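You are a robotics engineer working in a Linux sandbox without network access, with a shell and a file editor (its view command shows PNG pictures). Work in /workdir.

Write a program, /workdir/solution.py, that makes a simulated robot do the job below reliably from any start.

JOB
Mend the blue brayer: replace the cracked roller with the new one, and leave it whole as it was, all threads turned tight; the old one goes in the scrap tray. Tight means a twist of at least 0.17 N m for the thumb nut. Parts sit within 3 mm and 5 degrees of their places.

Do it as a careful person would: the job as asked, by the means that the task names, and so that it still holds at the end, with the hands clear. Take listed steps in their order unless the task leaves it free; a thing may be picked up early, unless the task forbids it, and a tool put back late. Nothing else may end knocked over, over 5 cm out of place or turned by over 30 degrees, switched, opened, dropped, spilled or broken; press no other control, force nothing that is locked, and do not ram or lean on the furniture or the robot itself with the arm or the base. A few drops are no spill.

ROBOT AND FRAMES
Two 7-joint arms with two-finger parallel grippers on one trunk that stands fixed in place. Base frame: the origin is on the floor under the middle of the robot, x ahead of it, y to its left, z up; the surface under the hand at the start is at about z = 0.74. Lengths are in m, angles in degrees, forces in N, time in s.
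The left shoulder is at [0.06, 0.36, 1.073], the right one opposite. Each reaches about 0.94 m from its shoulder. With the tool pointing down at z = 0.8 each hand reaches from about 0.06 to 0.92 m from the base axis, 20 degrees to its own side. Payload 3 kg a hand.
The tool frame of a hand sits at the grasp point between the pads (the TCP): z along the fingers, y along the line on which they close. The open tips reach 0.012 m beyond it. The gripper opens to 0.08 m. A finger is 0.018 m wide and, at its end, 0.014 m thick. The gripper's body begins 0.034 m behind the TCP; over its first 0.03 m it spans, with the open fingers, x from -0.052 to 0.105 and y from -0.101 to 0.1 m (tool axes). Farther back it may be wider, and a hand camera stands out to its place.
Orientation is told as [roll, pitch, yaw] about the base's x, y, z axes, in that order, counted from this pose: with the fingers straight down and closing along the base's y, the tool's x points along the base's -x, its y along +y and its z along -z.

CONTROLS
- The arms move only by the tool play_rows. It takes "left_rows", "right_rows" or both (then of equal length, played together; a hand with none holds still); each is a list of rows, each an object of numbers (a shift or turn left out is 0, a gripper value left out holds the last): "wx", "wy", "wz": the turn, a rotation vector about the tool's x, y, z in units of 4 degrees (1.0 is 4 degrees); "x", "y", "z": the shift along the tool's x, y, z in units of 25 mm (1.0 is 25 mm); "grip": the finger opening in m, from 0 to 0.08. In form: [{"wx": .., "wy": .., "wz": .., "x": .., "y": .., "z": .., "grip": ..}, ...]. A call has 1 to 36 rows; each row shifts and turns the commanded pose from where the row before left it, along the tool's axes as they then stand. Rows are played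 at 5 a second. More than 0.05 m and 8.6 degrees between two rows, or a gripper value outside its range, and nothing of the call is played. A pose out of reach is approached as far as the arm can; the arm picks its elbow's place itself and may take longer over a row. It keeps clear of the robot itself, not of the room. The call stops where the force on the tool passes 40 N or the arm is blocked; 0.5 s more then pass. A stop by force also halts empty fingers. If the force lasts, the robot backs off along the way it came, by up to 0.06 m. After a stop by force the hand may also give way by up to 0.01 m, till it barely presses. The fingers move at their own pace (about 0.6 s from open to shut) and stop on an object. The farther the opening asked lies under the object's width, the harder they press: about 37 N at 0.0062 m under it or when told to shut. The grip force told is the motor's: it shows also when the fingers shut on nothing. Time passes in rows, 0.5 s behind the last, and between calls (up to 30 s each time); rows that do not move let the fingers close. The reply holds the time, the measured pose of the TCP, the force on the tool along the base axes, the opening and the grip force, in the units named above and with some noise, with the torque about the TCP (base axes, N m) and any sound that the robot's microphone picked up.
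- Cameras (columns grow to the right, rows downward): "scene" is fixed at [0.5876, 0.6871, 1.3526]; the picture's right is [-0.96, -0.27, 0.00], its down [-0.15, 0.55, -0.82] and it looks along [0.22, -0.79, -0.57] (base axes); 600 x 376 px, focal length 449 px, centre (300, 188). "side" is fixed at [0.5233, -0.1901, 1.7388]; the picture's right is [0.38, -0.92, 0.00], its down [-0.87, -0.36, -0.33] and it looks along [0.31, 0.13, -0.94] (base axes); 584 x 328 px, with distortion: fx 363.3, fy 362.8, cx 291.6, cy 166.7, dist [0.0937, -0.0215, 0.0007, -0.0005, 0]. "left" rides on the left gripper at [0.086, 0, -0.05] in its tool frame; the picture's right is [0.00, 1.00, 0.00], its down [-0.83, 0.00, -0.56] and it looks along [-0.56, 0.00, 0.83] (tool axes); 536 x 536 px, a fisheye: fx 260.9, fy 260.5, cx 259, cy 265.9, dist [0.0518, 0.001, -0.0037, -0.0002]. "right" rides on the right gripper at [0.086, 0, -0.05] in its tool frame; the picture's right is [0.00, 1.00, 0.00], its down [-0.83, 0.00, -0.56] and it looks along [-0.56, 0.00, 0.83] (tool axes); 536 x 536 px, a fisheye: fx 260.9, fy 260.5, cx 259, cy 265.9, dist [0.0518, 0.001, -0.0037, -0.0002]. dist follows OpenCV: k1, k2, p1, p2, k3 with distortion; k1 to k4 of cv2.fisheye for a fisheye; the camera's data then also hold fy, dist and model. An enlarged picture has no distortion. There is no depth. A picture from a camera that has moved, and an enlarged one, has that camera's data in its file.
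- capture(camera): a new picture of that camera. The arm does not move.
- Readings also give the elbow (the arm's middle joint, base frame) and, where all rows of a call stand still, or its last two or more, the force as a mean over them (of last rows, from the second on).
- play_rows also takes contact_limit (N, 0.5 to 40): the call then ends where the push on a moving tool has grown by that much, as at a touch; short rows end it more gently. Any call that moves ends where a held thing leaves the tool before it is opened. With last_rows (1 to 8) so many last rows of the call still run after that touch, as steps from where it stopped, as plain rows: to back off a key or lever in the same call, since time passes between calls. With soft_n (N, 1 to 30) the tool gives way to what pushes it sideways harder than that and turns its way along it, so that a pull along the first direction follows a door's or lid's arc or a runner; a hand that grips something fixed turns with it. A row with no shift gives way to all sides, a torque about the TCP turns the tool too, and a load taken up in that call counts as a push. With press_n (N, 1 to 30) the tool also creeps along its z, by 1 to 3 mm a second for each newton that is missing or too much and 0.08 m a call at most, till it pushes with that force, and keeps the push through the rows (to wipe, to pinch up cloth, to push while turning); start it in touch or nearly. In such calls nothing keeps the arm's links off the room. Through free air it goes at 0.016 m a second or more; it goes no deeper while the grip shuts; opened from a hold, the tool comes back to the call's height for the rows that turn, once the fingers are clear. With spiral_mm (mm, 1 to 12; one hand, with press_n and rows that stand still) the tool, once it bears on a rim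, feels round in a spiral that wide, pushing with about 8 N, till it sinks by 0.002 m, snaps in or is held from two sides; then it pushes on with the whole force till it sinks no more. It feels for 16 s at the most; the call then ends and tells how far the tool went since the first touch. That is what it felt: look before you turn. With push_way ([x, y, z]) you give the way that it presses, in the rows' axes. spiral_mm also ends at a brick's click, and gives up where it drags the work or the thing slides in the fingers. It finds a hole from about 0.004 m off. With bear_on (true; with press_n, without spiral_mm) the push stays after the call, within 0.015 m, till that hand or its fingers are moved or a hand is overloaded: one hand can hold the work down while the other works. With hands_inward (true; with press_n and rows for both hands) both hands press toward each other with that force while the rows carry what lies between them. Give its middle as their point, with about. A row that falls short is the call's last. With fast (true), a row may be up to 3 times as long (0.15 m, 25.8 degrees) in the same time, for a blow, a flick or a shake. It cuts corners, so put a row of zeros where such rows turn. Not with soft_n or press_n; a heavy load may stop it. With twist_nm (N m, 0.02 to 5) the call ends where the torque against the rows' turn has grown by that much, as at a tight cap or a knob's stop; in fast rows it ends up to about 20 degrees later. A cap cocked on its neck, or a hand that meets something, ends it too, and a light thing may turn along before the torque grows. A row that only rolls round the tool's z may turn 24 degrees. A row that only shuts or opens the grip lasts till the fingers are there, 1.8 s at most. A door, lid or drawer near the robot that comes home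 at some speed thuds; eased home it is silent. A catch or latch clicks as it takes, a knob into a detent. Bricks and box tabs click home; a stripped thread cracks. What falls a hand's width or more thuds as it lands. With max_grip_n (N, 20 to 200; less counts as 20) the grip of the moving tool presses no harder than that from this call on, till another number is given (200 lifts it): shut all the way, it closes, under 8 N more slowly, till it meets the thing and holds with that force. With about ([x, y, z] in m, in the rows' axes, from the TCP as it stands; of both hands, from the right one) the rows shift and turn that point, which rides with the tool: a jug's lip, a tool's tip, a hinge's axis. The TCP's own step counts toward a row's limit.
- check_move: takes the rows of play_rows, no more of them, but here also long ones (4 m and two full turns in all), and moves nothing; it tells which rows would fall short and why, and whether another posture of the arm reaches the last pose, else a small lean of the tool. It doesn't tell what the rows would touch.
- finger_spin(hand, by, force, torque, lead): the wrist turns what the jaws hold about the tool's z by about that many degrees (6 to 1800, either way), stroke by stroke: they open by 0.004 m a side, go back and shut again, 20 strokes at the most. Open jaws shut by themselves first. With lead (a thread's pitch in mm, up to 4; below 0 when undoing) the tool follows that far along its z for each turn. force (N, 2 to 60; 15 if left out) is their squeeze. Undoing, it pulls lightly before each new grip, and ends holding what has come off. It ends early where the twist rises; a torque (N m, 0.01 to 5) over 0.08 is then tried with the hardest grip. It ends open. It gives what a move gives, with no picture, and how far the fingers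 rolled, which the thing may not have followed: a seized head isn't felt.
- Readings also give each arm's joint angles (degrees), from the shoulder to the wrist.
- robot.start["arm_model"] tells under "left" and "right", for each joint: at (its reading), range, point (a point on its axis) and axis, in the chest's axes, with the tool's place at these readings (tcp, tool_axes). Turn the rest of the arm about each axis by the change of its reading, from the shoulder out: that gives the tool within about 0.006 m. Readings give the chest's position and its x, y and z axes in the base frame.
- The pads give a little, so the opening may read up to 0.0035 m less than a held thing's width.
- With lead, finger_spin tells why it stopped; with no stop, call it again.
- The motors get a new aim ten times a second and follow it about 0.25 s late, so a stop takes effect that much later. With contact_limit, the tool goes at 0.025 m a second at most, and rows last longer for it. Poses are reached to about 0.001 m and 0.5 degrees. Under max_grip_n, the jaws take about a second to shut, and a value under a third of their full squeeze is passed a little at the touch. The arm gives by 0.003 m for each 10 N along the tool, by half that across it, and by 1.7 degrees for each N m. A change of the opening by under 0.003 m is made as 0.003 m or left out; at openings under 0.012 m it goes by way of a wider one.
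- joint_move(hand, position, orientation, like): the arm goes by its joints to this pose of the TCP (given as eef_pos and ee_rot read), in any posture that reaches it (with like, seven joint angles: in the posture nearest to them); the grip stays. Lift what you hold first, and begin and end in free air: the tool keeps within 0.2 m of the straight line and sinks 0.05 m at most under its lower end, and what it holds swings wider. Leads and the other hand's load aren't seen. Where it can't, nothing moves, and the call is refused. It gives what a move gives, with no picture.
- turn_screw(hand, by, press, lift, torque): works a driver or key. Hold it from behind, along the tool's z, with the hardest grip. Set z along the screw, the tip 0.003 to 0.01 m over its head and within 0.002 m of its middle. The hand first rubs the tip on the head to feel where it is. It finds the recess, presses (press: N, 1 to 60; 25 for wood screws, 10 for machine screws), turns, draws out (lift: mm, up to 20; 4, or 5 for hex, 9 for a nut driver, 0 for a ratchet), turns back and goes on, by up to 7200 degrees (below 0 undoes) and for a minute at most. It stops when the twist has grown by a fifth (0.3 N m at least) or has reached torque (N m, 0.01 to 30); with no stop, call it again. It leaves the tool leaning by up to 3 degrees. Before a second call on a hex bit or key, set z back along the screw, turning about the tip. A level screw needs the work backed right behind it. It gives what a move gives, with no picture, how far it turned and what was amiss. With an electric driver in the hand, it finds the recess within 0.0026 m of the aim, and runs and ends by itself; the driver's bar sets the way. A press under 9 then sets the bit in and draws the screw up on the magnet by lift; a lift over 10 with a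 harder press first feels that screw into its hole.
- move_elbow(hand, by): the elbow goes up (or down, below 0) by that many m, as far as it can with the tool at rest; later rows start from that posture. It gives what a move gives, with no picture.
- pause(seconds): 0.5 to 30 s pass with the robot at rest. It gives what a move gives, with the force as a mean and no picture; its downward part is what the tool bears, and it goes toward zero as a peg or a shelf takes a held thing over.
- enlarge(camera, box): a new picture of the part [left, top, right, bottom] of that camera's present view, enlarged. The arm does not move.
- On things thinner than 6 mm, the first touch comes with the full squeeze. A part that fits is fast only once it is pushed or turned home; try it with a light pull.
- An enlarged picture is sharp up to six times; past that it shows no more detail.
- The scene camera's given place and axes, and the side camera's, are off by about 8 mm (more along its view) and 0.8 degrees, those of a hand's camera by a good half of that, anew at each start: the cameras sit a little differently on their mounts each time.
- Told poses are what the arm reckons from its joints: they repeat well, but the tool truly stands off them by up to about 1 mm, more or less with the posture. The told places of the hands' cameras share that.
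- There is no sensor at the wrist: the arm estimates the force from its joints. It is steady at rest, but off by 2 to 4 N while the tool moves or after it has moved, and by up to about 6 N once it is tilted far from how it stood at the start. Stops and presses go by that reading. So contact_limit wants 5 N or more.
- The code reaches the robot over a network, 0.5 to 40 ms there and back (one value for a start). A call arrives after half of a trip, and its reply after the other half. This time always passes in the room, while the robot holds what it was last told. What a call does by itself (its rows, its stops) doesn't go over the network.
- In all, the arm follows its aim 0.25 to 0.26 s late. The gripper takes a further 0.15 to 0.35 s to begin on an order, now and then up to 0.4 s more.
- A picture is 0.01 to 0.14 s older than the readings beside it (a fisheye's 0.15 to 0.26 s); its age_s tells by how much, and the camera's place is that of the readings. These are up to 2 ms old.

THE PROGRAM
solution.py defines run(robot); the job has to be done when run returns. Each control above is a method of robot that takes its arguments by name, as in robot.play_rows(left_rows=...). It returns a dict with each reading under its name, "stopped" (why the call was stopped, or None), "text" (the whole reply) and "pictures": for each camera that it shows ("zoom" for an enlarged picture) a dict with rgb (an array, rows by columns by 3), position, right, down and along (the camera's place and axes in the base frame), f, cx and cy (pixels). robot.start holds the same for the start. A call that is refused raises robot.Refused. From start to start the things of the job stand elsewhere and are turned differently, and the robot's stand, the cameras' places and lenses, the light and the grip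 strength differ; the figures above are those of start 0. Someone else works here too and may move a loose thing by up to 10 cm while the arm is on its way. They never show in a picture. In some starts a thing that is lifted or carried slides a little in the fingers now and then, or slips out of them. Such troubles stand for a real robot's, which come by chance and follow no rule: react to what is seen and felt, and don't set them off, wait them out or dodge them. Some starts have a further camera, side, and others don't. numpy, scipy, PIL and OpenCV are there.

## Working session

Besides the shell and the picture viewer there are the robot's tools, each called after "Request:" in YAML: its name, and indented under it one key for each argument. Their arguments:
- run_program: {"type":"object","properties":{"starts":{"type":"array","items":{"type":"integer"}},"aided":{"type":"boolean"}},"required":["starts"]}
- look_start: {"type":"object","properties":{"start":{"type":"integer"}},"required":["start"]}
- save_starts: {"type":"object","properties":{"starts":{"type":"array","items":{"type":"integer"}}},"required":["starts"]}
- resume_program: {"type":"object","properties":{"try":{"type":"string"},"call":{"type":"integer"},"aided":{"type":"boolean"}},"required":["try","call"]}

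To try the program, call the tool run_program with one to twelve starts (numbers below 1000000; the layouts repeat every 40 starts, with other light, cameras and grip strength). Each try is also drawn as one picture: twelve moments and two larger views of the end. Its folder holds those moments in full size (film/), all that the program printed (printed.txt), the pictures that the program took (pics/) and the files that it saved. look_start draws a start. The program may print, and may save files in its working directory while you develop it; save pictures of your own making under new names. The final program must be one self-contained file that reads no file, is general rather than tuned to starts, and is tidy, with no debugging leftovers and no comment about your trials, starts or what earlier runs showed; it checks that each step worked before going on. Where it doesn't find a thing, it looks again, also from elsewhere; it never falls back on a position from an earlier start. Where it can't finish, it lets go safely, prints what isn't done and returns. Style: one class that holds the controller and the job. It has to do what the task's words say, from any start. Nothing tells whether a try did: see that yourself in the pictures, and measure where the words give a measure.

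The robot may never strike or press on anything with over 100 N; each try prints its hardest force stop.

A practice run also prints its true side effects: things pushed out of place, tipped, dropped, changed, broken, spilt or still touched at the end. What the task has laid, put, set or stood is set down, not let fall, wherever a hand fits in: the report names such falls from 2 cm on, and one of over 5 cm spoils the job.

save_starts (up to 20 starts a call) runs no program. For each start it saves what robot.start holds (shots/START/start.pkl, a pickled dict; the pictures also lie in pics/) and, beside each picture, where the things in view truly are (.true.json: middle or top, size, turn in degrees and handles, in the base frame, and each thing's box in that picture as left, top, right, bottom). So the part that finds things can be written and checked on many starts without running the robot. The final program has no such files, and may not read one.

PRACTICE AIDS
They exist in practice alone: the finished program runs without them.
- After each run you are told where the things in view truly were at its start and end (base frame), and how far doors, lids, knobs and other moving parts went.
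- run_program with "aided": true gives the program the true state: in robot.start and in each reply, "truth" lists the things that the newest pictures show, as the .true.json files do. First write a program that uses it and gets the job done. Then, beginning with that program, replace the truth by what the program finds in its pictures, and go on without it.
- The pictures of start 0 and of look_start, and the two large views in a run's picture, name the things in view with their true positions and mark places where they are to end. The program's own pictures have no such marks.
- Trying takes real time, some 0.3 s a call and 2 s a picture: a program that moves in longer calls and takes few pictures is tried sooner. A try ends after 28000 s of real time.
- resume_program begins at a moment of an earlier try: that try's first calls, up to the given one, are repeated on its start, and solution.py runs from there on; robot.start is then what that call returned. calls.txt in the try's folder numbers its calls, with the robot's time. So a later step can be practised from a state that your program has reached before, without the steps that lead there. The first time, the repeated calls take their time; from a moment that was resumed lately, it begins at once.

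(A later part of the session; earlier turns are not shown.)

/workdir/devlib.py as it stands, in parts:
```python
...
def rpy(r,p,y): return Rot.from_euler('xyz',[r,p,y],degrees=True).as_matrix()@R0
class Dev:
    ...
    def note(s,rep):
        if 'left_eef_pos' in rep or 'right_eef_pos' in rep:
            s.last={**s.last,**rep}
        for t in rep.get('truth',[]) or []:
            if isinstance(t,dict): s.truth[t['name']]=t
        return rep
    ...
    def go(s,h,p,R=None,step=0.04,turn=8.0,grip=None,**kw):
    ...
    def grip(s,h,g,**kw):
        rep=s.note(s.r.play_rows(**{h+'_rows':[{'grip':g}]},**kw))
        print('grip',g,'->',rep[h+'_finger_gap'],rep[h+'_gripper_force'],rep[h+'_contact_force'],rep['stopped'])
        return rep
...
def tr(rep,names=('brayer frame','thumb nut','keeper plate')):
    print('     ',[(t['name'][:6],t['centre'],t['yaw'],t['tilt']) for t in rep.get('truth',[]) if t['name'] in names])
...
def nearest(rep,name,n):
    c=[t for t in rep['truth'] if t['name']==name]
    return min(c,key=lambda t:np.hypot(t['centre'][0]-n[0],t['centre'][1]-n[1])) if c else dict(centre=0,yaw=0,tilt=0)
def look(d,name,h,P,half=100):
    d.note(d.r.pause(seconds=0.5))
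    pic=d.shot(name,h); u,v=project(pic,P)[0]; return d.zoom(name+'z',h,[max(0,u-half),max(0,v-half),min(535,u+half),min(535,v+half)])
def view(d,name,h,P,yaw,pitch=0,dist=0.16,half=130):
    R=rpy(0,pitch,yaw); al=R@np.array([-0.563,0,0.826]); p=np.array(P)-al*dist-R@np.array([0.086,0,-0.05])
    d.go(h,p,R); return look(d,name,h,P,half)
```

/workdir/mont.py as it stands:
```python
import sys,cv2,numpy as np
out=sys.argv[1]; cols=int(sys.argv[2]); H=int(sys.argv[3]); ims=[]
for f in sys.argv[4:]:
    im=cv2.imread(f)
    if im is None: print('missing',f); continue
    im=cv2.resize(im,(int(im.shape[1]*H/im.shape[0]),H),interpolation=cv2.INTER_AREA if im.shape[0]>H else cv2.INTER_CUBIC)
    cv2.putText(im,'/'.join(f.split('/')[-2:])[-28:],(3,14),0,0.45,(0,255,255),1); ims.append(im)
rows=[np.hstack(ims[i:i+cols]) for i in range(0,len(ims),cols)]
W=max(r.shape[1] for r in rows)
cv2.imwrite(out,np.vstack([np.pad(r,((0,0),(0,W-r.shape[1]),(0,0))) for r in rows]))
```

Request:
resume_program:
  try: "runs/011_start6"
  call: 98
  aided: true

```text
start 6: the program ran to its end; ended at 297 s after 37 calls; force stops 0; side effects: br frame is still touched; picture: runs/012_start6/film.png
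truly, at the start (base frame, m): brayer frame middle [0.619, -0.106, 0.766], turned 1.0 degrees; new roller middle [0.775, -0.205, 0.762], turned -131.0 degrees; keeper plate middle [0.621, -0.17, 0.786], turned 1.0 degrees; thumb nut middle [0.57, -0.149, 0.789], turned 1.0 degrees; thumb nut middle [0.67, -0.147, 0.789], turned 1.0 degrees; cracked roller middle [0.621, -0.19, 0.77], turned 1.0 degrees; scrap top [0.71, 0.2, 0.744], turned -87.0 degrees; scrap tray middle [0.71, 0.2, 0.755], turned -87.0 degrees; roller cradle middle [0.71, -0.34, 0.758], turned 0.0 degrees
truly, at the end (base frame, m): brayer frame middle [0.619, -0.105, 0.766], turned 1.0 degrees; new roller middle [0.775, -0.205, 0.762], turned -131.0 degrees; keeper plate middle [0.621, -0.482, 0.75], turned 1.0 degrees; thumb nut middle [0.57, -0.29, 0.748], turned -163.0 degrees; thumb nut middle [0.569, -0.339, 0.748], turned 165.0 degrees; cracked roller middle [0.62, -0.19, 0.77], turned 1.0 degrees; scrap top [0.71, 0.2, 0.744], turned -87.0 degrees; scrap tray middle [0.71, 0.2, 0.755], turned -87.0 degrees; roller cradle middle [0.71, -0.34, 0.758], turned 0.0 degrees; leaflet middle [0.985, -0.052, 0.873], turned -95.0 degrees
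go right [ 0.62  -0.148  0.83 ] err [ 0.2  0.2 -0.3] ang 0.22 t 266.0 F [0.7, -0.5, 0.2] gap 0.0356 []
go right [ 0.62   -0.148   0.7965] err [0.4 0.  0. ] ang 0.30 t 267.4 F [-0.7, -1.7, 0.4] gap 0.0356 []
grip 0.0 -> 0.0253 42.0 [-0.7, -1.7, 0.4] None
go right [ 0.62  -0.148  0.825] err [ 0.3 -0.1 -0.7] ang 0.24 t 271.8 F [1.1, -1.0, 0.3] gap 0.0253 []
      [('brayer', [0.619, -0.106, 0.766], 1.0, 0), ('keeper', [0.621, -0.17, 0.814], 1.0, 0), ('thumb ', [0.57, -0.29, 0.748], -163.0, 0), ('thumb ', [0.569, -0.339, 0.748], 165.0, 0)]
go right [ 0.62 -0.46  0.83] err [-0.4 -0.6  0.6] ang 0.22 t 275.3 F [0.0, 1.2, -0.6] gap 0.0253 []
go right [ 0.62  -0.46   0.768] err [0.1 0.9 0. ] ang 0.28 t 276.6 F [0.7, 0.7, -1.2] gap 0.0253 []
STOPPED stopped in row 6 (right hand): the force on the tool changed by as much as was asked; the commanded pose now lies on the row's line, as far along as the tool got
go right [ 0.62  -0.46   0.755] err [0.4 0.2 5.7] ang 0.22 t 278.4 F [0.3, 1.5, 1.5] gap 0.0253 []
grip 0.04 -> 0.0403 0.1 [0.4, 1.6, 1.8] None
go right [ 0.62 -0.46  0.84] err [-0.1 -0.2 -0.7] ang 0.22 t 280.5 F [0.9, 1.4, 2.0] gap 0.0403 []
      [('brayer', [0.619, -0.105, 0.766], 1.0, 0), ('keeper', [0.621, -0.482, 0.75], 1.0, 0), ('thumb ', [0.57, -0.29, 0.748], -163.0, 0), ('thumb ', [0.569, -0.339, 0.748], 165.0, 0)]
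go right [ 0.62 -0.3   0.88] err [0.1 0.5 0.2] ang 0.22 t 283.2 F [1.2, 0.0, 0.4] gap 0.0403 []
go right [ 0.62   -0.1665  0.8539] err [0.1 0.1 0.5] ang 0.22 t 284.6 F [-0.1, -1.0, 1.1] gap 0.0403 []
go right [ 0.6213 -0.1672  0.8539] err [0.8 0.  0.3] ang 0.64 t 287.9 F [0.3, -0.6, 1.4] gap 0.0403 []
go right [ 0.6187 -0.1672  0.8539] err [-0.3 -0.7 -0.4] ang 0.37 t 292.8 F [1.4, -0.2, 0.3] gap 0.0403 []
go right [ 0.62 -0.11  0.9 ] err [ 0.4 -0.3 -0.1] ang 0.10 t 296.1 F [0.3, -0.6, 0.6] gap 0.0403 []
```

```bash
cd /workdir; R=runs/012_start6; python3 mont.py view/a.png 3 536 $R/lugz.png $R/keeperheldz.png $R/keeperparkedz.png $R/bare0z.png $R/bare1z.png $R/bare3z.png
```

```text
(no output)
```

View /workdir/view/a.png

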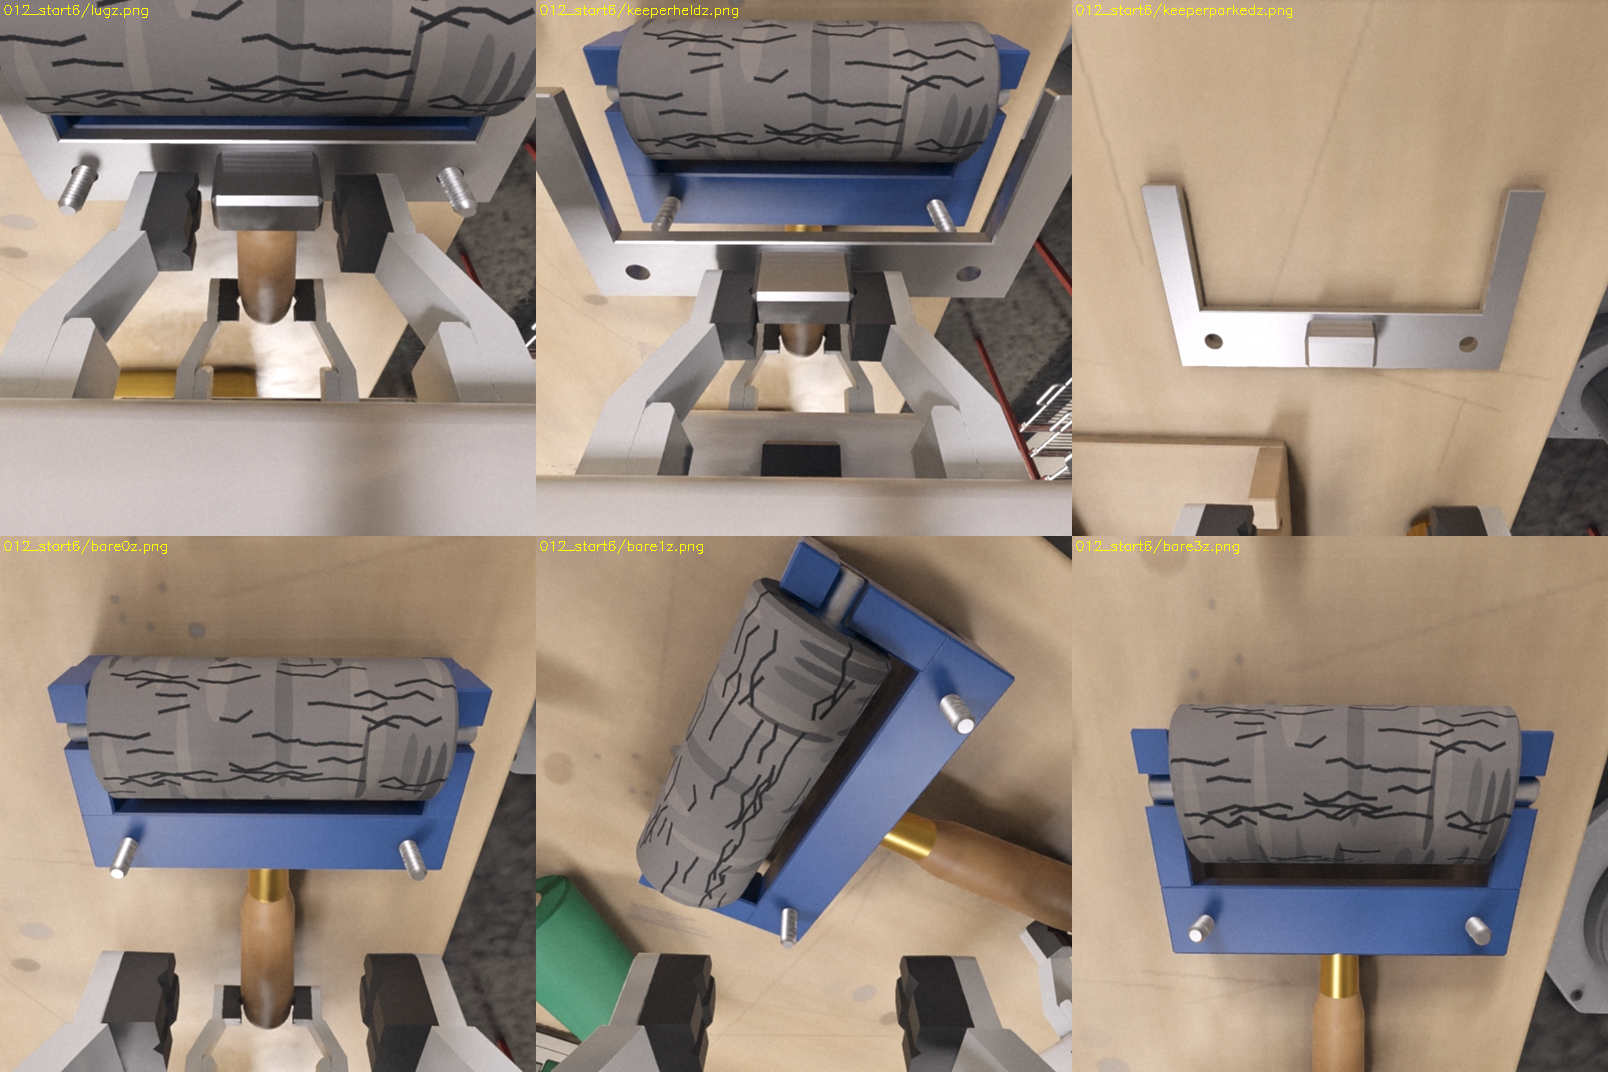

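```bash
cd /workdir; tail -1 runs/012_start6/calls.txt
cat > exp11.py <<'E'
def run(robot):
    d=Dev(robot)
    d.note(robot.pause(seconds=0.5))
    h='right'
    names=('brayer frame','cracked roller','new roller')
    c=np.array([0.6205,-0.190,0.7705])
    R=Rot.from_euler('z',1,degrees=True).as_matrix()@Rot.from_euler('x',25,degrees=True).as_matrix()@rpy(0,0,0)
    p=c-R[:,2]*0.006
    d.go(h,[0.62,-0.25,0.9]); d.go(h,p-R[:,2]*0.07,R,grip=0.051)
    d.go(h,p-R[:,2]*0.015,R,step=0.02)
    rep=d.go(h,p,R,step=0.003,contact_limit=6); tr(rep,names)
    rep=d.grip(h,0.0); tr(rep,names)
    rep=d.go(h,p+[0,0,0.04],R,step=0.005); tr(rep,names)
    look(d,'oldheld',h,c+[-0.03,0,0.02],170)
    R1=rpy(0,0,0)
    d.go(h,[0.62,-0.22,0.88],R1)
    look(d,'oldheld1',h,[0.60,-0.22,0.87],170)
    d.go(h,[0.78,-0.07,0.88],rpy(0,0,60))
    d.go(h,[0.78,-0.07,0.775],step=0.02)
    rep=d.go(h,[0.78,-0.07,0.76],step=0.002,contact_limit=6); tr(rep,names)
    rep=d.grip(h,0.06); tr(rep,names)
    rep=d.go(h,[0.78,-0.07,0.88]); 
    o=np.array([0.620,-0.148,0.79])
    view(d,'empty0',h,o+[0,-0.02,-0.02],91,dist=0.16)
    view(d,'empty1',h,o+[0,-0.02,-0.02],30,dist=0.16)
    view(d,'empty2',h,o+[0,-0.02,-0.02],150,dist=0.16)
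    view(d,'empty3',h,o+[0,-0.02,-0.02],5,pitch=-15,dist=0.17)
    n=np.array([0.775,-0.205,0.7615])
    view(d,'new0',h,n,49,dist=0.17)
    view(d,'new1',h,n,139,dist=0.17)
    view(d,'cradle0',h,[0.71,-0.34,0.755],90,dist=0.19,half=150)
    view(d,'cradle1',h,[0.71,-0.34,0.755],20,dist=0.19,half=150)
    tr(d.note(robot.capture(camera='scene')),names)
E
cat devlib.py exp11.py > solution.py
```

```text
135 297.2 s enlarge
```

Request:
resume_program:
  try: "runs/012_start6"
  call: 135
  aided: true

```text
start 6: the program ran to its end; ended at 351 s after 52 calls; force stops 0; side effects: br frame is still touched; picture: runs/013_start6/film.png
truly, at the start (base frame, m): brayer frame middle [0.619, -0.106, 0.766], turned 1.0 degrees; new roller middle [0.775, -0.205, 0.762], turned -131.0 degrees; keeper plate middle [0.621, -0.17, 0.786], turned 1.0 degrees; thumb nut middle [0.57, -0.149, 0.789], turned 1.0 degrees; thumb nut middle [0.67, -0.147, 0.789], turned 1.0 degrees; cracked roller middle [0.621, -0.19, 0.77], turned 1.0 degrees; scrap top [0.71, 0.2, 0.744], turned -87.0 degrees; scrap tray middle [0.71, 0.2, 0.755], turned -87.0 degrees; roller cradle middle [0.71, -0.34, 0.758], turned 0.0 degrees
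truly, at the end (base frame, m): brayer frame middle [0.622, -0.102, 0.766], turned 3.0 degrees; new roller middle [0.775, -0.205, 0.762], turned -131.0 degrees; keeper plate middle [0.621, -0.482, 0.75], turned 1.0 degrees; thumb nut middle [0.57, -0.29, 0.748], turned -163.0 degrees; thumb nut middle [0.569, -0.339, 0.748], turned 165.0 degrees; cracked roller middle [0.789, -0.079, 0.762], turned 60.0 degrees; scrap top [0.71, 0.2, 0.744], turned -87.0 degrees; roller cradle middle [0.71, -0.34, 0.758], turned 0.0 degrees; scrap tray middle [0.71, 0.2, 0.755], turned -87.0 degrees; leaflet middle [0.985, -0.052, 0.873], turned -95.0 degrees
, -0.205, 0.762], -131.0, 0), ('cracke', [0.62, -0.189, 0.77], 1.0, 0)]
grip 0.0 -> 0.0429 41.9 [0.6, 0.7, 2.1] None
      [('brayer', [0.619, -0.105, 0.766], 1.0, 0), ('new ro', [0.775, -0.205, 0.762], -131.0, 0), ('cracke', [0.62, -0.189, 0.77], 1.0, 0)]
go right [ 0.6205 -0.1925  0.8159] err [-0.4  0.9  0.1] ang 0.41 t 309.3 F [1.4, -0.7, -1.6] gap 0.0429 []
      [('brayer', [0.619, -0.105, 0.766], 1.0, 0), ('new ro', [0.775, -0.205, 0.762], -131.0, 0), ('cracke', [0.62, -0.189, 0.811], 1.0, 1)]
go right [ 0.62 -0.22  0.88] err [-0.9 -0.1 -0.1] ang 0.49 t 311.8 F [-0.5, 0.1, -2.7] gap 0.0429 []
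go right [ 0.78 -0.07  0.88] err [ 0.2  0.1 -0.7] ang 0.33 t 315.2 F [1.2, 0.4, -1.0] gap 0.0429 []
go right [ 0.78  -0.07   0.775] err [ 2.3 -4.   5.6] ang 2.76 t 317.0 F [2.5, -10.5, 8.0] gap 0.0429 []
STOPPED stopped in row 2 (right hand): the force on the tool changed by as much as was asked; the commanded pose now lies on the row's line, as far along as the tool got
go right [ 0.78 -0.07  0.76] err [ 2.  -3.7 20.1] ang 0.22 t 318.3 F [-0.1, 0.1, -1.4] gap 0.0429 []
      [('brayer', [0.622, -0.102, 0.766], 3.0, 0), ('new ro', [0.775, -0.205, 0.762], -131.0, 0), ('cracke', [0.782, -0.073, 0.774], 61.0, 23)]
grip 0.06 -> 0.0601 0.4 [0.6, 0.0, 1.7] None
      [('brayer', [0.622, -0.102, 0.766], 3.0, 0), ('new ro', [0.775, -0.205, 0.762], -131.0, 0), ('cracke', [0.789, -0.079, 0.762], 60.0, 1)]
go right [ 0.78 -0.07  0.88] err [-0.4  0.3 -0.7] ang 0.14 t 320.4 F [0.1, 0.1, 0.1] gap 0.0598 []
go right [ 0.6201 -0.1721  0.8522] err [-0.3 -0.6  0.5] ang 0.62 t 321.9 F [0.6, 1.8, 1.3] gap 0.0598 []
go right [ 0.6165 -0.17    0.8522] err [0.  0.1 0.1] ang 0.22 t 325.2 F [1.5, 1.1, -0.5] gap 0.0598 []
go right [ 0.6235 -0.17    0.8522] err [ 1.1 -0.4 -0.5] ang 0.22 t 329.9 F [1.3, -0.1, 1.2] gap 0.0598 []
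go right [ 0.5873 -0.1709  0.8548] err [-0.2 -0.   0.1] ang 0.25 t 335.4 F [2.0, -0.9, 2.2] gap 0.0598 []
go right [ 0.7686 -0.2123  0.8519] err [-0.  -0.3 -0.8] ang 0.28 t 338.6 F [0.1, -1.0, -0.1] gap 0.0598 []
go right [ 0.7823 -0.2114  0.8519] err [-0.2 -0.2  0.3] ang 0.14 t 342.7 F [0.6, -0.5, 0.7] gap 0.0598 []
go right [ 0.71   -0.361   0.8619] err [-0.1 -0.1 -0. ] ang 0.22 t 345.9 F [1.2, 0.0, 1.0] gap 0.0598 []
go right [ 0.6903 -0.3472  0.8619] err [-0.3 -0.1  0.5] ang 0.36 t 349.6 F [-0.6, -1.5, 1.0] gap 0.0598 []
      [('brayer', [0.622, -0.102, 0.766], 3.0, 0), ('new ro', [0.775, -0.205, 0.762], -131.0, 0), ('cracke', [0.789, -0.079, 0.762], 60.0, 0)]
```

```bash
cd /workdir; R=runs/013_start6; python3 mont.py view/a.png 4 420 $R/oldheld.png $R/oldheld1z.png $R/empty0z.png $R/empty3z.png $R/new0z.png $R/new1z.png $R/cradle0z.png $R/cradle1z.png
```

```text
(no output)
```

View /workdir/view/a.png

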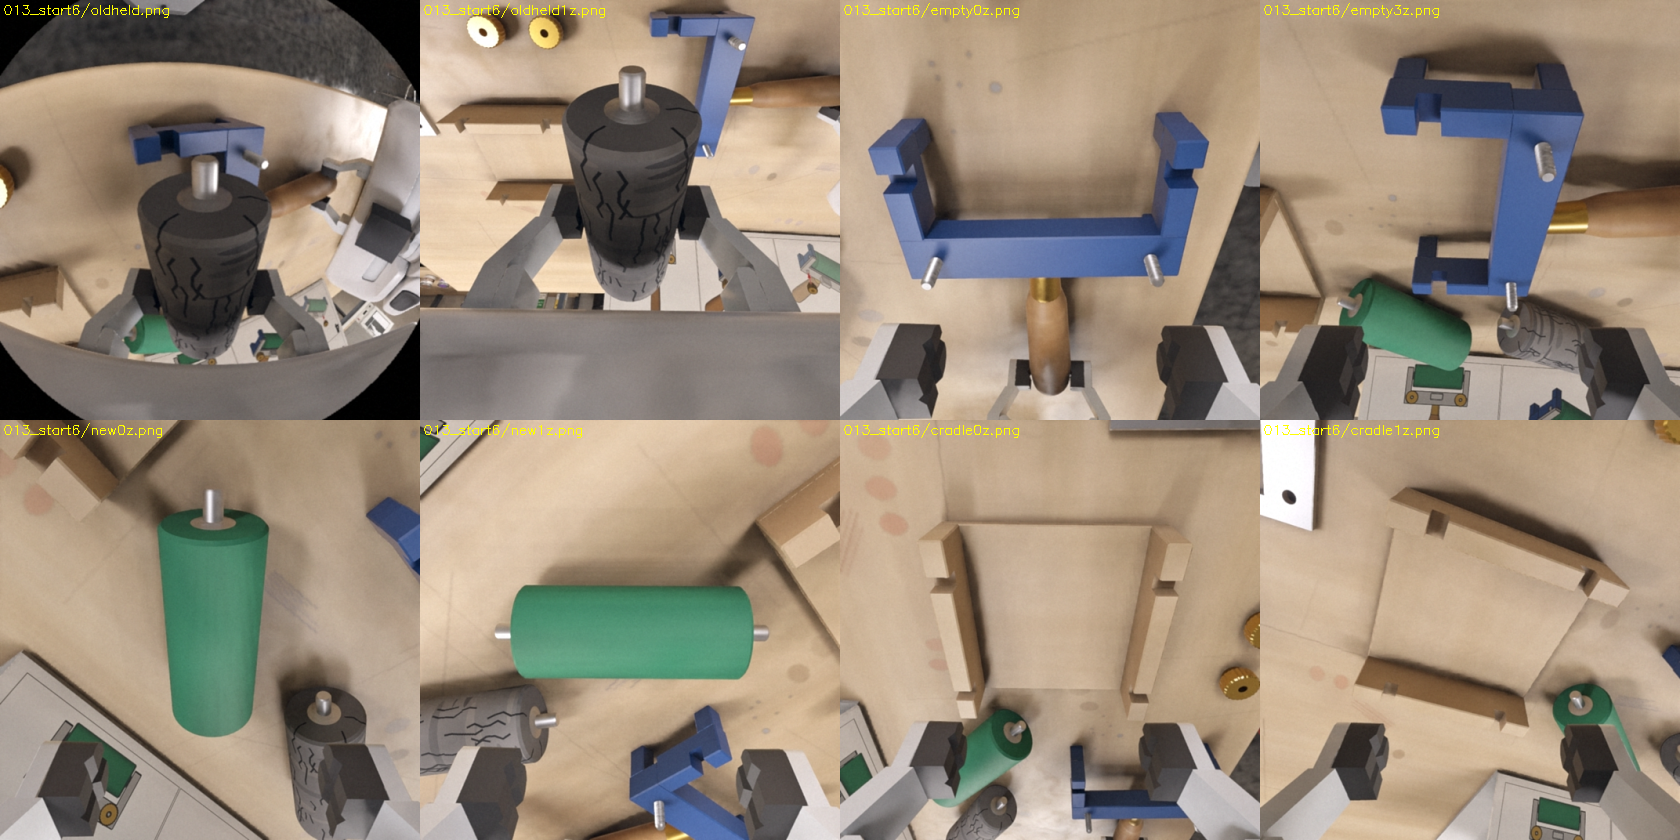

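```bash
cd /workdir
cat > exp12.py <<'E'
def run(robot):
    d=Dev(robot)
    h='right'
    nuts=[np.array(t['centre']) for t in robot.start['truth'] if t['name']=='thumb nut']
    o=(nuts[0]+nuts[1])/2
    Rl=Rot.from_euler('x',-20,degrees=True).as_matrix()@rpy(0,0,-89)
    d.go(h,[0.6,-0.25,0.88],rpy(0,0,90))
    d.go('left',[o[0]-0.002,o[1]+0.122,0.86],Rl,grip=0.05)
    d.go('left',[o[0]-0.002,o[1]+0.122,0.766],Rl,step=0.02)
    d.grip('left',0.0)
    n=nuts[0]
    d.go(h,[n[0],n[1],0.85],rpy(0,0,90),grip=0.032)
    d.go(h,[n[0],n[1],0.803],rpy(0,0,90),step=0.02)
    d.grip(h,0)
    def step(a,k=1,**kw):
        rows=[{'wz':a/4}]*k+([{}]*3 if not kw else [])
        rep=d.note(robot.play_rows(right_rows=rows,left_rows=[{}]*len(rows),**kw)); L=d.last
        t=nearest(rep,'thumb nut',n); f=nearest(rep,'brayer frame',n)
        print(L['right_ee_rot'][2],'Tz',L['right_ft_torque'][2],'F',L['right_contact_force'][:2],'nut',t['yaw'],'fr',f['yaw'],[l for l in rep['text'].split('\n') if 'sound' in l or 'heard' in l or 'mean t' in l],(rep['stopped'] or '')[:70])
    for i in range(7): step(-3)
    for i in range(12): step(3)
    print('back')
    for i in range(2): step(-3)
    step(-3,12)
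    print('twist')
    step(8,8,twist_nm=0.25)
    step(0)
    d.grip(h,0.032); step(0)
E
cat devlib.py exp12.py > solution.py
```

```text
(no output)
```

Request:
run_program:
  starts: [6]
  aided: true

```text
start 6: the program ran to its end; ended at 50 s after 33 calls; force stops 0; side effects: br frame is still touched; picture: runs/014_start6/film.png
truly, at the start (base frame, m): brayer frame middle [0.619, -0.106, 0.766], turned 1.0 degrees; new roller middle [0.775, -0.205, 0.762], turned -131.0 degrees; keeper plate middle [0.621, -0.17, 0.786], turned 1.0 degrees; thumb nut middle [0.57, -0.149, 0.789], turned 1.0 degrees; thumb nut middle [0.67, -0.147, 0.789], turned 1.0 degrees; cracked roller middle [0.621, -0.19, 0.77], turned 1.0 degrees; scrap top [0.71, 0.2, 0.744], turned -87.0 degrees; scrap tray middle [0.71, 0.2, 0.755], turned -87.0 degrees; roller cradle middle [0.71, -0.34, 0.758], turned 0.0 degrees
truly, at the end (base frame, m): brayer frame middle [0.619, -0.105, 0.766], turned 1.0 degrees; new roller middle [0.775, -0.205, 0.762], turned -131.0 degrees; keeper plate middle [0.62, -0.17, 0.786], turned 1.0 degrees; thumb nut middle [0.57, -0.148, 0.789], turned -5.0 degrees; thumb nut middle [0.67, -0.146, 0.789], turned 1.0 degrees; cracked roller middle [0.621, -0.189, 0.77], turned 1.0 degrees; scrap top [0.71, 0.2, 0.744], turned -87.0 degrees; roller cradle middle [0.71, -0.34, 0.758], turned 0.0 degrees; scrap tray middle [0.71, 0.2, 0.755], turned -87.0 degrees; leaflet middle [0.985, -0.052, 0.873], turned -95.0 degrees
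go right [ 0.6  -0.25  0.88] err [0.2 0.1 0.2] ang 0.17 t 3.0 F [-1.4, -0.6, 0.1] gap 0.0801 []
go left [ 0.618 -0.026  0.86 ] err [ 0.5 -0.4 -0.3] ang 0.19 t 5.9 F [0.0, 0.1, 1.1] gap 0.0499 []
go left [ 0.618 -0.026  0.766] err [-0.1  0.5  0.1] ang 0.08 t 7.6 F [0.6, 1.0, 0.7] gap 0.0499 []
grip 0.0 -> 0.0275 41.9 [0.2, 1.4, 0.8] None
go right [ 0.57  -0.149  0.85 ] err [-0.2 -0.2 -0.3] ang 0.36 t 10.4 F [0.8, -1.5, 0.8] gap 0.0319 []
go right [ 0.57  -0.149  0.803] err [0.6 0.3 0.6] ang 0.20 t 11.6 F [0.0, 0.6, 1.2] gap 0.0319 []
grip 0 -> 0.0238 41.3 [-1.6, 0.0, 3.4] None
92.5 Tz -0.2 F [1.1, 1.2] nut 4.0 fr 2.0 [] 
95.6 Tz -0.07 F [0.2, 0.9] nut 7.0 fr 2.0 [] 
98.6 Tz -0.17 F [0.6, -0.2] nut 10.0 fr 2.0 [] 
101.6 Tz -0.16 F [-2.3, 0.2] nut 13.0 fr 2.0 [] 
104.6 Tz -0.02 F [-2.6, -0.5] nut 16.0 fr 2.0 [] 
107.8 Tz -0.05 F [0.3, 0.4] nut 19.0 fr 1.0 [] 
110.8 Tz -0.06 F [-0.4, -0.2] nut 22.0 fr 1.0 [] 
107.9 Tz -0.02 F [0.6, -0.4] nut 19.0 fr 1.0 [] 
104.9 Tz 0.0 F [-1.8, -0.4] nut 16.0 fr 1.0 [] 
101.8 Tz 0.0 F [-2.0, -0.1] nut 13.0 fr 1.0 [] 
98.9 Tz 0.04 F [0.5, 0.8] nut 10.0 fr 1.0 [] 
95.9 Tz 0.12 F [-1.1, -0.2] nut 7.0 fr 1.0 [] 
93.1 Tz 0.08 F [-2.4, 1.8] nut 5.0 fr 1.0 [] 
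90.0 Tz 0.16 F [0.4, 1.6] nut 5.0 fr 1.0 [] 
86.9 Tz 0.01 F [0.3, -0.4] nut 5.0 fr 1.0 [] 
83.7 Tz 0.09 F [-1.5, -2.0] nut 5.0 fr 1.0 [] 
81.0 Tz 0.1 F [0.6, 0.0] nut 5.0 fr 1.0 [] 
78.2 Tz 0.15 F [0.4, -1.1] nut 3.0 fr 1.0 [] 
75.1 Tz 0.25 F [0.2, -0.6] nut 1.0 fr 1.0 [] 
back
77.5 Tz -0.03 F [0.1, -0.6] nut 3.0 fr 1.0 [] 
80.7 Tz -0.1 F [-1.3, -0.2] nut 6.0 fr 1.0 [] 
116.7 Tz 0.13 F [-0.3, 1.3] nut 42.0 fr 1.0 [] 
twist
70.3 Tz -0.19 F [-0.9, 0.6] nut -5.0 fr 1.0 [] stopped in row 8 (right hand): the torque grew by the amount asked; th
70.5 Tz -0.11 F [0.3, 1.0] nut -5.0 fr 1.0 [] 
grip 0.032 -> 0.0321 0.0 [-0.6, 1.2, -0.5] None
70.5 Tz 0.05 F [-0.6, 1.2] nut -5.0 fr 1.0 []
```

```bash
cd /workdir; cat > exp13.py <<'E'
def run(robot):
    d=Dev(robot)
    d.note(robot.pause(seconds=0.5))
    h='right'
    n=[0.57,-0.149]
    def step(a,k=1,**kw):
        rows=[{'wz':a/4}]*k+([{}]*2 if not kw else [])
        rep=d.note(robot.play_rows(right_rows=rows,left_rows=[{}]*len(rows),**kw)); L=d.last
        t=nearest(rep,'thumb nut',n); f=nearest(rep,'brayer frame',n)
        print(L['right_ee_rot'][2],'Tz',L['right_ft_torque'][2],'F',L['right_contact_force'][:2],L['left_contact_force'][:2],L['left_ft_torque'][2],L['right_finger_gap'],'nut',t['yaw'],'fr',f['yaw'],[l for l in rep['text'].split('\n') if 'sound' in l or 'heard' in l or 'mean t' in l],(rep['stopped'] or '')[:70])
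    d.go(h,[0.57,-0.149,0.803],rpy(0,0,120))
    d.grip(h,0); robot.capture(camera=h)
    step(0)
    for i in range(20): step(3)
    d.grip(h,0.032); step(0)
    look(d,'end',h,[0.57,-0.149,0.79])
E
cat devlib.py exp13.py > solution.py
```

```text
(no output)
```

Request:
resume_program:
  try: "runs/014_start6"
  call: 33
  aided: true

```text
start 6: the program ran to its end; ended at 83 s after 30 calls; force stops 0; side effects: br frame is still touched; picture: runs/015_start6/film.png
truly, at the start (base frame, m): brayer frame middle [0.619, -0.106, 0.766], turned 1.0 degrees; new roller middle [0.775, -0.205, 0.762], turned -131.0 degrees; keeper plate middle [0.621, -0.17, 0.786], turned 1.0 degrees; thumb nut middle [0.57, -0.149, 0.789], turned 1.0 degrees; thumb nut middle [0.67, -0.147, 0.789], turned 1.0 degrees; cracked roller middle [0.621, -0.19, 0.77], turned 1.0 degrees; scrap top [0.71, 0.2, 0.744], turned -87.0 degrees; scrap tray middle [0.71, 0.2, 0.755], turned -87.0 degrees; roller cradle middle [0.71, -0.34, 0.758], turned 0.0 degrees
truly, at the end (base frame, m): brayer frame middle [0.619, -0.105, 0.766], turned 1.0 degrees; new roller middle [0.775, -0.205, 0.762], turned -131.0 degrees; keeper plate middle [0.62, -0.17, 0.786], turned 1.0 degrees; thumb nut middle [0.569, -0.148, 0.789], turned -10.0 degrees; thumb nut middle [0.669, -0.147, 0.789], turned 1.0 degrees; cracked roller middle [0.62, -0.189, 0.77], turned 1.0 degrees; scrap top [0.71, 0.2, 0.744], turned -87.0 degrees; roller cradle middle [0.71, -0.34, 0.758], turned 0.0 degrees; scrap tray middle [0.71, 0.2, 0.755], turned -87.0 degrees; leaflet middle [0.985, -0.052, 0.873], turned -95.0 degrees
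go right [ 0.57  -0.149  0.803] err [-0.1  0.   0.3] ang 0.28 t 53.4 F [0.9, 0.7, 0.4] gap 0.0321 []
grip 0 -> 0.0238 41.8 [2.4, 1.4, 0.3] None
120.1 Tz 0.0 F [1.0, 1.1] [0.9, 0.4] -0.07 0.0238 nut -5.0 fr 1.0 [] 
117.6 Tz 0.24 F [-0.3, -1.5] [1.2, 0.8] -0.44 0.0238 nut -6.0 fr 1.0 [] 
114.4 Tz 0.18 F [0.0, 0.0] [1.9, 1.2] -0.38 0.0238 nut -6.0 fr 1.0 [] 
111.4 Tz 0.09 F [-1.0, 0.1] [2.2, 0.5] 0.01 0.0238 nut -6.0 fr 1.0 [] 
108.3 Tz 0.07 F [-1.8, 1.5] [1.6, 0.5] 0.04 0.0238 nut -6.0 fr 1.0 [] 
105.4 Tz -0.01 F [-2.5, 0.2] [0.2, 1.3] -0.31 0.0233 nut -6.0 fr 1.0 [] 
102.3 Tz 0.09 F [-3.1, 2.5] [0.8, -0.6] 0.04 0.0233 nut -6.0 fr 1.0 [] 
99.4 Tz 0.16 F [-1.6, 0.7] [0.9, 0.2] -0.3 0.0231 nut -6.0 fr 1.0 [] 
96.6 Tz 0.26 F [-0.8, -0.1] [1.9, -0.1] -0.43 0.0233 nut -6.0 fr 1.0 [] 
93.8 Tz 0.39 F [-3.4, -0.7] [2.8, -0.4] -0.13 0.0233 nut -7.0 fr 1.0 [] 
90.7 Tz 0.27 F [-2.4, 0.1] [3.1, 0.0] -0.02 0.0235 nut -8.0 fr 1.0 [] 
87.6 Tz 0.26 F [-3.6, -1.9] [3.1, -0.3] 0.01 0.0235 nut -8.0 fr 1.0 [] 
84.4 Tz 0.34 F [-2.2, -0.3] [3.0, -0.1] 0.02 0.0238 nut -9.0 fr 1.0 [] 
81.6 Tz 0.13 F [-1.2, 0.7] [2.4, 0.3] 0.03 0.0238 nut -9.0 fr 1.0 [] 
78.5 Tz 0.0 F [-3.1, 0.4] [2.2, 0.7] -0.32 0.0238 nut -9.0 fr 1.0 [] 
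75.3 Tz 0.0 F [-3.3, 3.0] [1.4, 0.6] -0.38 0.0238 nut -9.0 fr 1.0 [] 
72.1 Tz -0.24 F [-1.7, 1.7] [1.2, 0.6] -0.01 0.0233 nut -9.0 fr 1.0 [] 
69.4 Tz -0.09 F [-2.5, 0.7] [1.4, 0.5] 0.09 0.0233 nut -9.0 fr 1.0 [] 
66.5 Tz 0.15 F [-0.7, 0.4] [1.4, 0.6] -0.38 0.0231 nut -9.0 fr 1.0 [] 
63.8 Tz 0.17 F [-0.5, -0.4] [1.8, 0.8] -0.34 0.0233 nut -9.0 fr 1.0 [] 
60.9 Tz 0.25 F [-2.2, 1.0] [2.3, -0.2] -0.01 0.0233 nut -10.0 fr 1.0 [] 
grip 0.032 -> 0.0323 0.0 [0.7, -0.4, 0.7] None
60.3 Tz -0.09 F [0.7, -0.3] [0.5, 0.2] -0.05 0.0323 nut -10.0 fr 1.0 []
```

```bash
cd /workdir
sed -i 's/d.go(h,\[0.57,-0.149,0.803\],rpy(0,0,120))/d.go(h,[0.5695,-0.148,0.803],rpy(0,0,115)); d.go(h,[0.5695,-0.148,0.7965],rpy(0,0,115))/; s/range(20)/range(17)/' exp13.py; cat devlib.py exp13.py > solution.py
```

```text
(no output)
```

Request:
resume_program:
  try: "runs/014_start6"
  call: 33
  aided: true

```text
start 6: the program ran to its end; ended at 80 s after 28 calls; force stops 0; side effects: br frame is still touched; picture: runs/016_start6/film.png
truly, at the start (base frame, m): brayer frame middle [0.619, -0.106, 0.766], turned 1.0 degrees; new roller middle [0.775, -0.205, 0.762], turned -131.0 degrees; keeper plate middle [0.621, -0.17, 0.786], turned 1.0 degrees; thumb nut middle [0.57, -0.149, 0.789], turned 1.0 degrees; thumb nut middle [0.67, -0.147, 0.789], turned 1.0 degrees; cracked roller middle [0.621, -0.19, 0.77], turned 1.0 degrees; scrap top [0.71, 0.2, 0.744], turned -87.0 degrees; scrap tray middle [0.71, 0.2, 0.755], turned -87.0 degrees; roller cradle middle [0.71, -0.34, 0.758], turned 0.0 degrees
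truly, at the end (base frame, m): brayer frame middle [0.618, -0.105, 0.766], turned 1.0 degrees; new roller middle [0.775, -0.205, 0.762], turned -131.0 degrees; keeper plate middle [0.619, -0.17, 0.786], turned 1.0 degrees; thumb nut middle [0.569, -0.148, 0.789], turned -10.0 degrees; thumb nut middle [0.669, -0.147, 0.789], turned 1.0 degrees; cracked roller middle [0.62, -0.189, 0.77], turned 1.0 degrees; scrap top [0.71, 0.2, 0.744], turned -87.0 degrees; roller cradle middle [0.71, -0.34, 0.758], turned 0.0 degrees; scrap tray middle [0.71, 0.2, 0.755], turned -87.0 degrees; leaflet middle [0.985, -0.052, 0.873], turned -95.0 degrees
go right [ 0.5695 -0.148   0.803 ] err [-0.1 -0.1  0. ] ang 0.25 t 53.2 F [0.1, 0.9, 0.2] gap 0.0321 []
go right [ 0.5695 -0.148   0.7965] err [-0.2 -0.3 -0.3] ang 0.25 t 54.0 F [1.4, 0.8, 1.2] gap 0.0321 []
grip 0 -> 0.0242 42.4 [2.9, 1.5, 1.0] None
115.1 Tz -0.04 F [1.6, 1.6] [0.3, 0.6] 0.07 0.0242 nut -5.0 fr 1.0 [] 
112.0 Tz 0.1 F [-0.7, -1.2] [1.2, 0.1] -0.22 0.0242 nut -6.0 fr 1.0 [] 
109.1 Tz 0.03 F [2.1, 1.8] [0.1, 0.5] -0.07 0.0242 nut -6.0 fr 1.0 [] 
106.0 Tz -0.06 F [-1.5, 1.1] [0.4, 0.3] -0.22 0.024 nut -6.0 fr 1.0 [] 
102.8 Tz -0.05 F [0.9, 0.4] [-0.1, 1.0] -0.22 0.0238 nut -6.0 fr 1.0 [] 
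100.2 Tz -0.02 F [0.9, 0.9] [1.4, 0.5] 0.02 0.0238 nut -6.0 fr 1.0 [] 
97.5 Tz 0.22 F [0.9, 2.9] [1.5, -0.6] -0.02 0.0238 nut -6.0 fr 1.0 [] 
94.6 Tz 0.25 F [0.4, 1.8] [1.8, -0.4] -0.14 0.0238 nut -7.0 fr 1.0 [] 
91.6 Tz 0.35 F [-0.6, 0.6] [2.1, 0.0] -0.44 0.0238 nut -9.0 fr 1.0 [] 
88.6 Tz 0.27 F [-3.3, -0.2] [2.5, -0.1] -0.26 0.024 nut -9.0 fr 0.0 [] 
85.5 Tz 0.2 F [-1.4, 2.5] [1.5, -0.1] -0.18 0.0242 nut -9.0 fr 1.0 [] 
82.4 Tz 0.1 F [-2.9, -0.4] [3.0, -0.2] -0.17 0.0242 nut -9.0 fr 1.0 [] 
79.3 Tz 0.0 F [1.6, -0.4] [1.3, 0.3] -0.04 0.0242 nut -9.0 fr 1.0 [] 
76.4 Tz -0.02 F [-1.8, -0.6] [2.5, 0.4] 0.01 0.0242 nut -9.0 fr 1.0 [] 
73.0 Tz 0.04 F [-1.0, -1.2] [2.0, 0.8] -0.07 0.024 nut -9.0 fr 1.0 [] 
70.1 Tz -0.08 F [-0.6, -0.3] [0.9, 0.9] -0.08 0.0238 nut -9.0 fr 1.0 [] 
67.0 Tz 0.13 F [-1.1, -0.4] [0.7, 1.1] -0.29 0.0238 nut -9.0 fr 1.0 [] 
64.4 Tz 0.39 F [0.3, 1.0] [2.3, 0.9] -0.38 0.0238 nut -10.0 fr 1.0 [] 
grip 0.032 -> 0.0317 0.0 [-0.2, 0.6, -0.6] None
63.9 Tz 0.1 F [-0.2, 0.6] [0.5, 2.1] -0.27 0.0317 nut -10.0 fr 1.0 []
```

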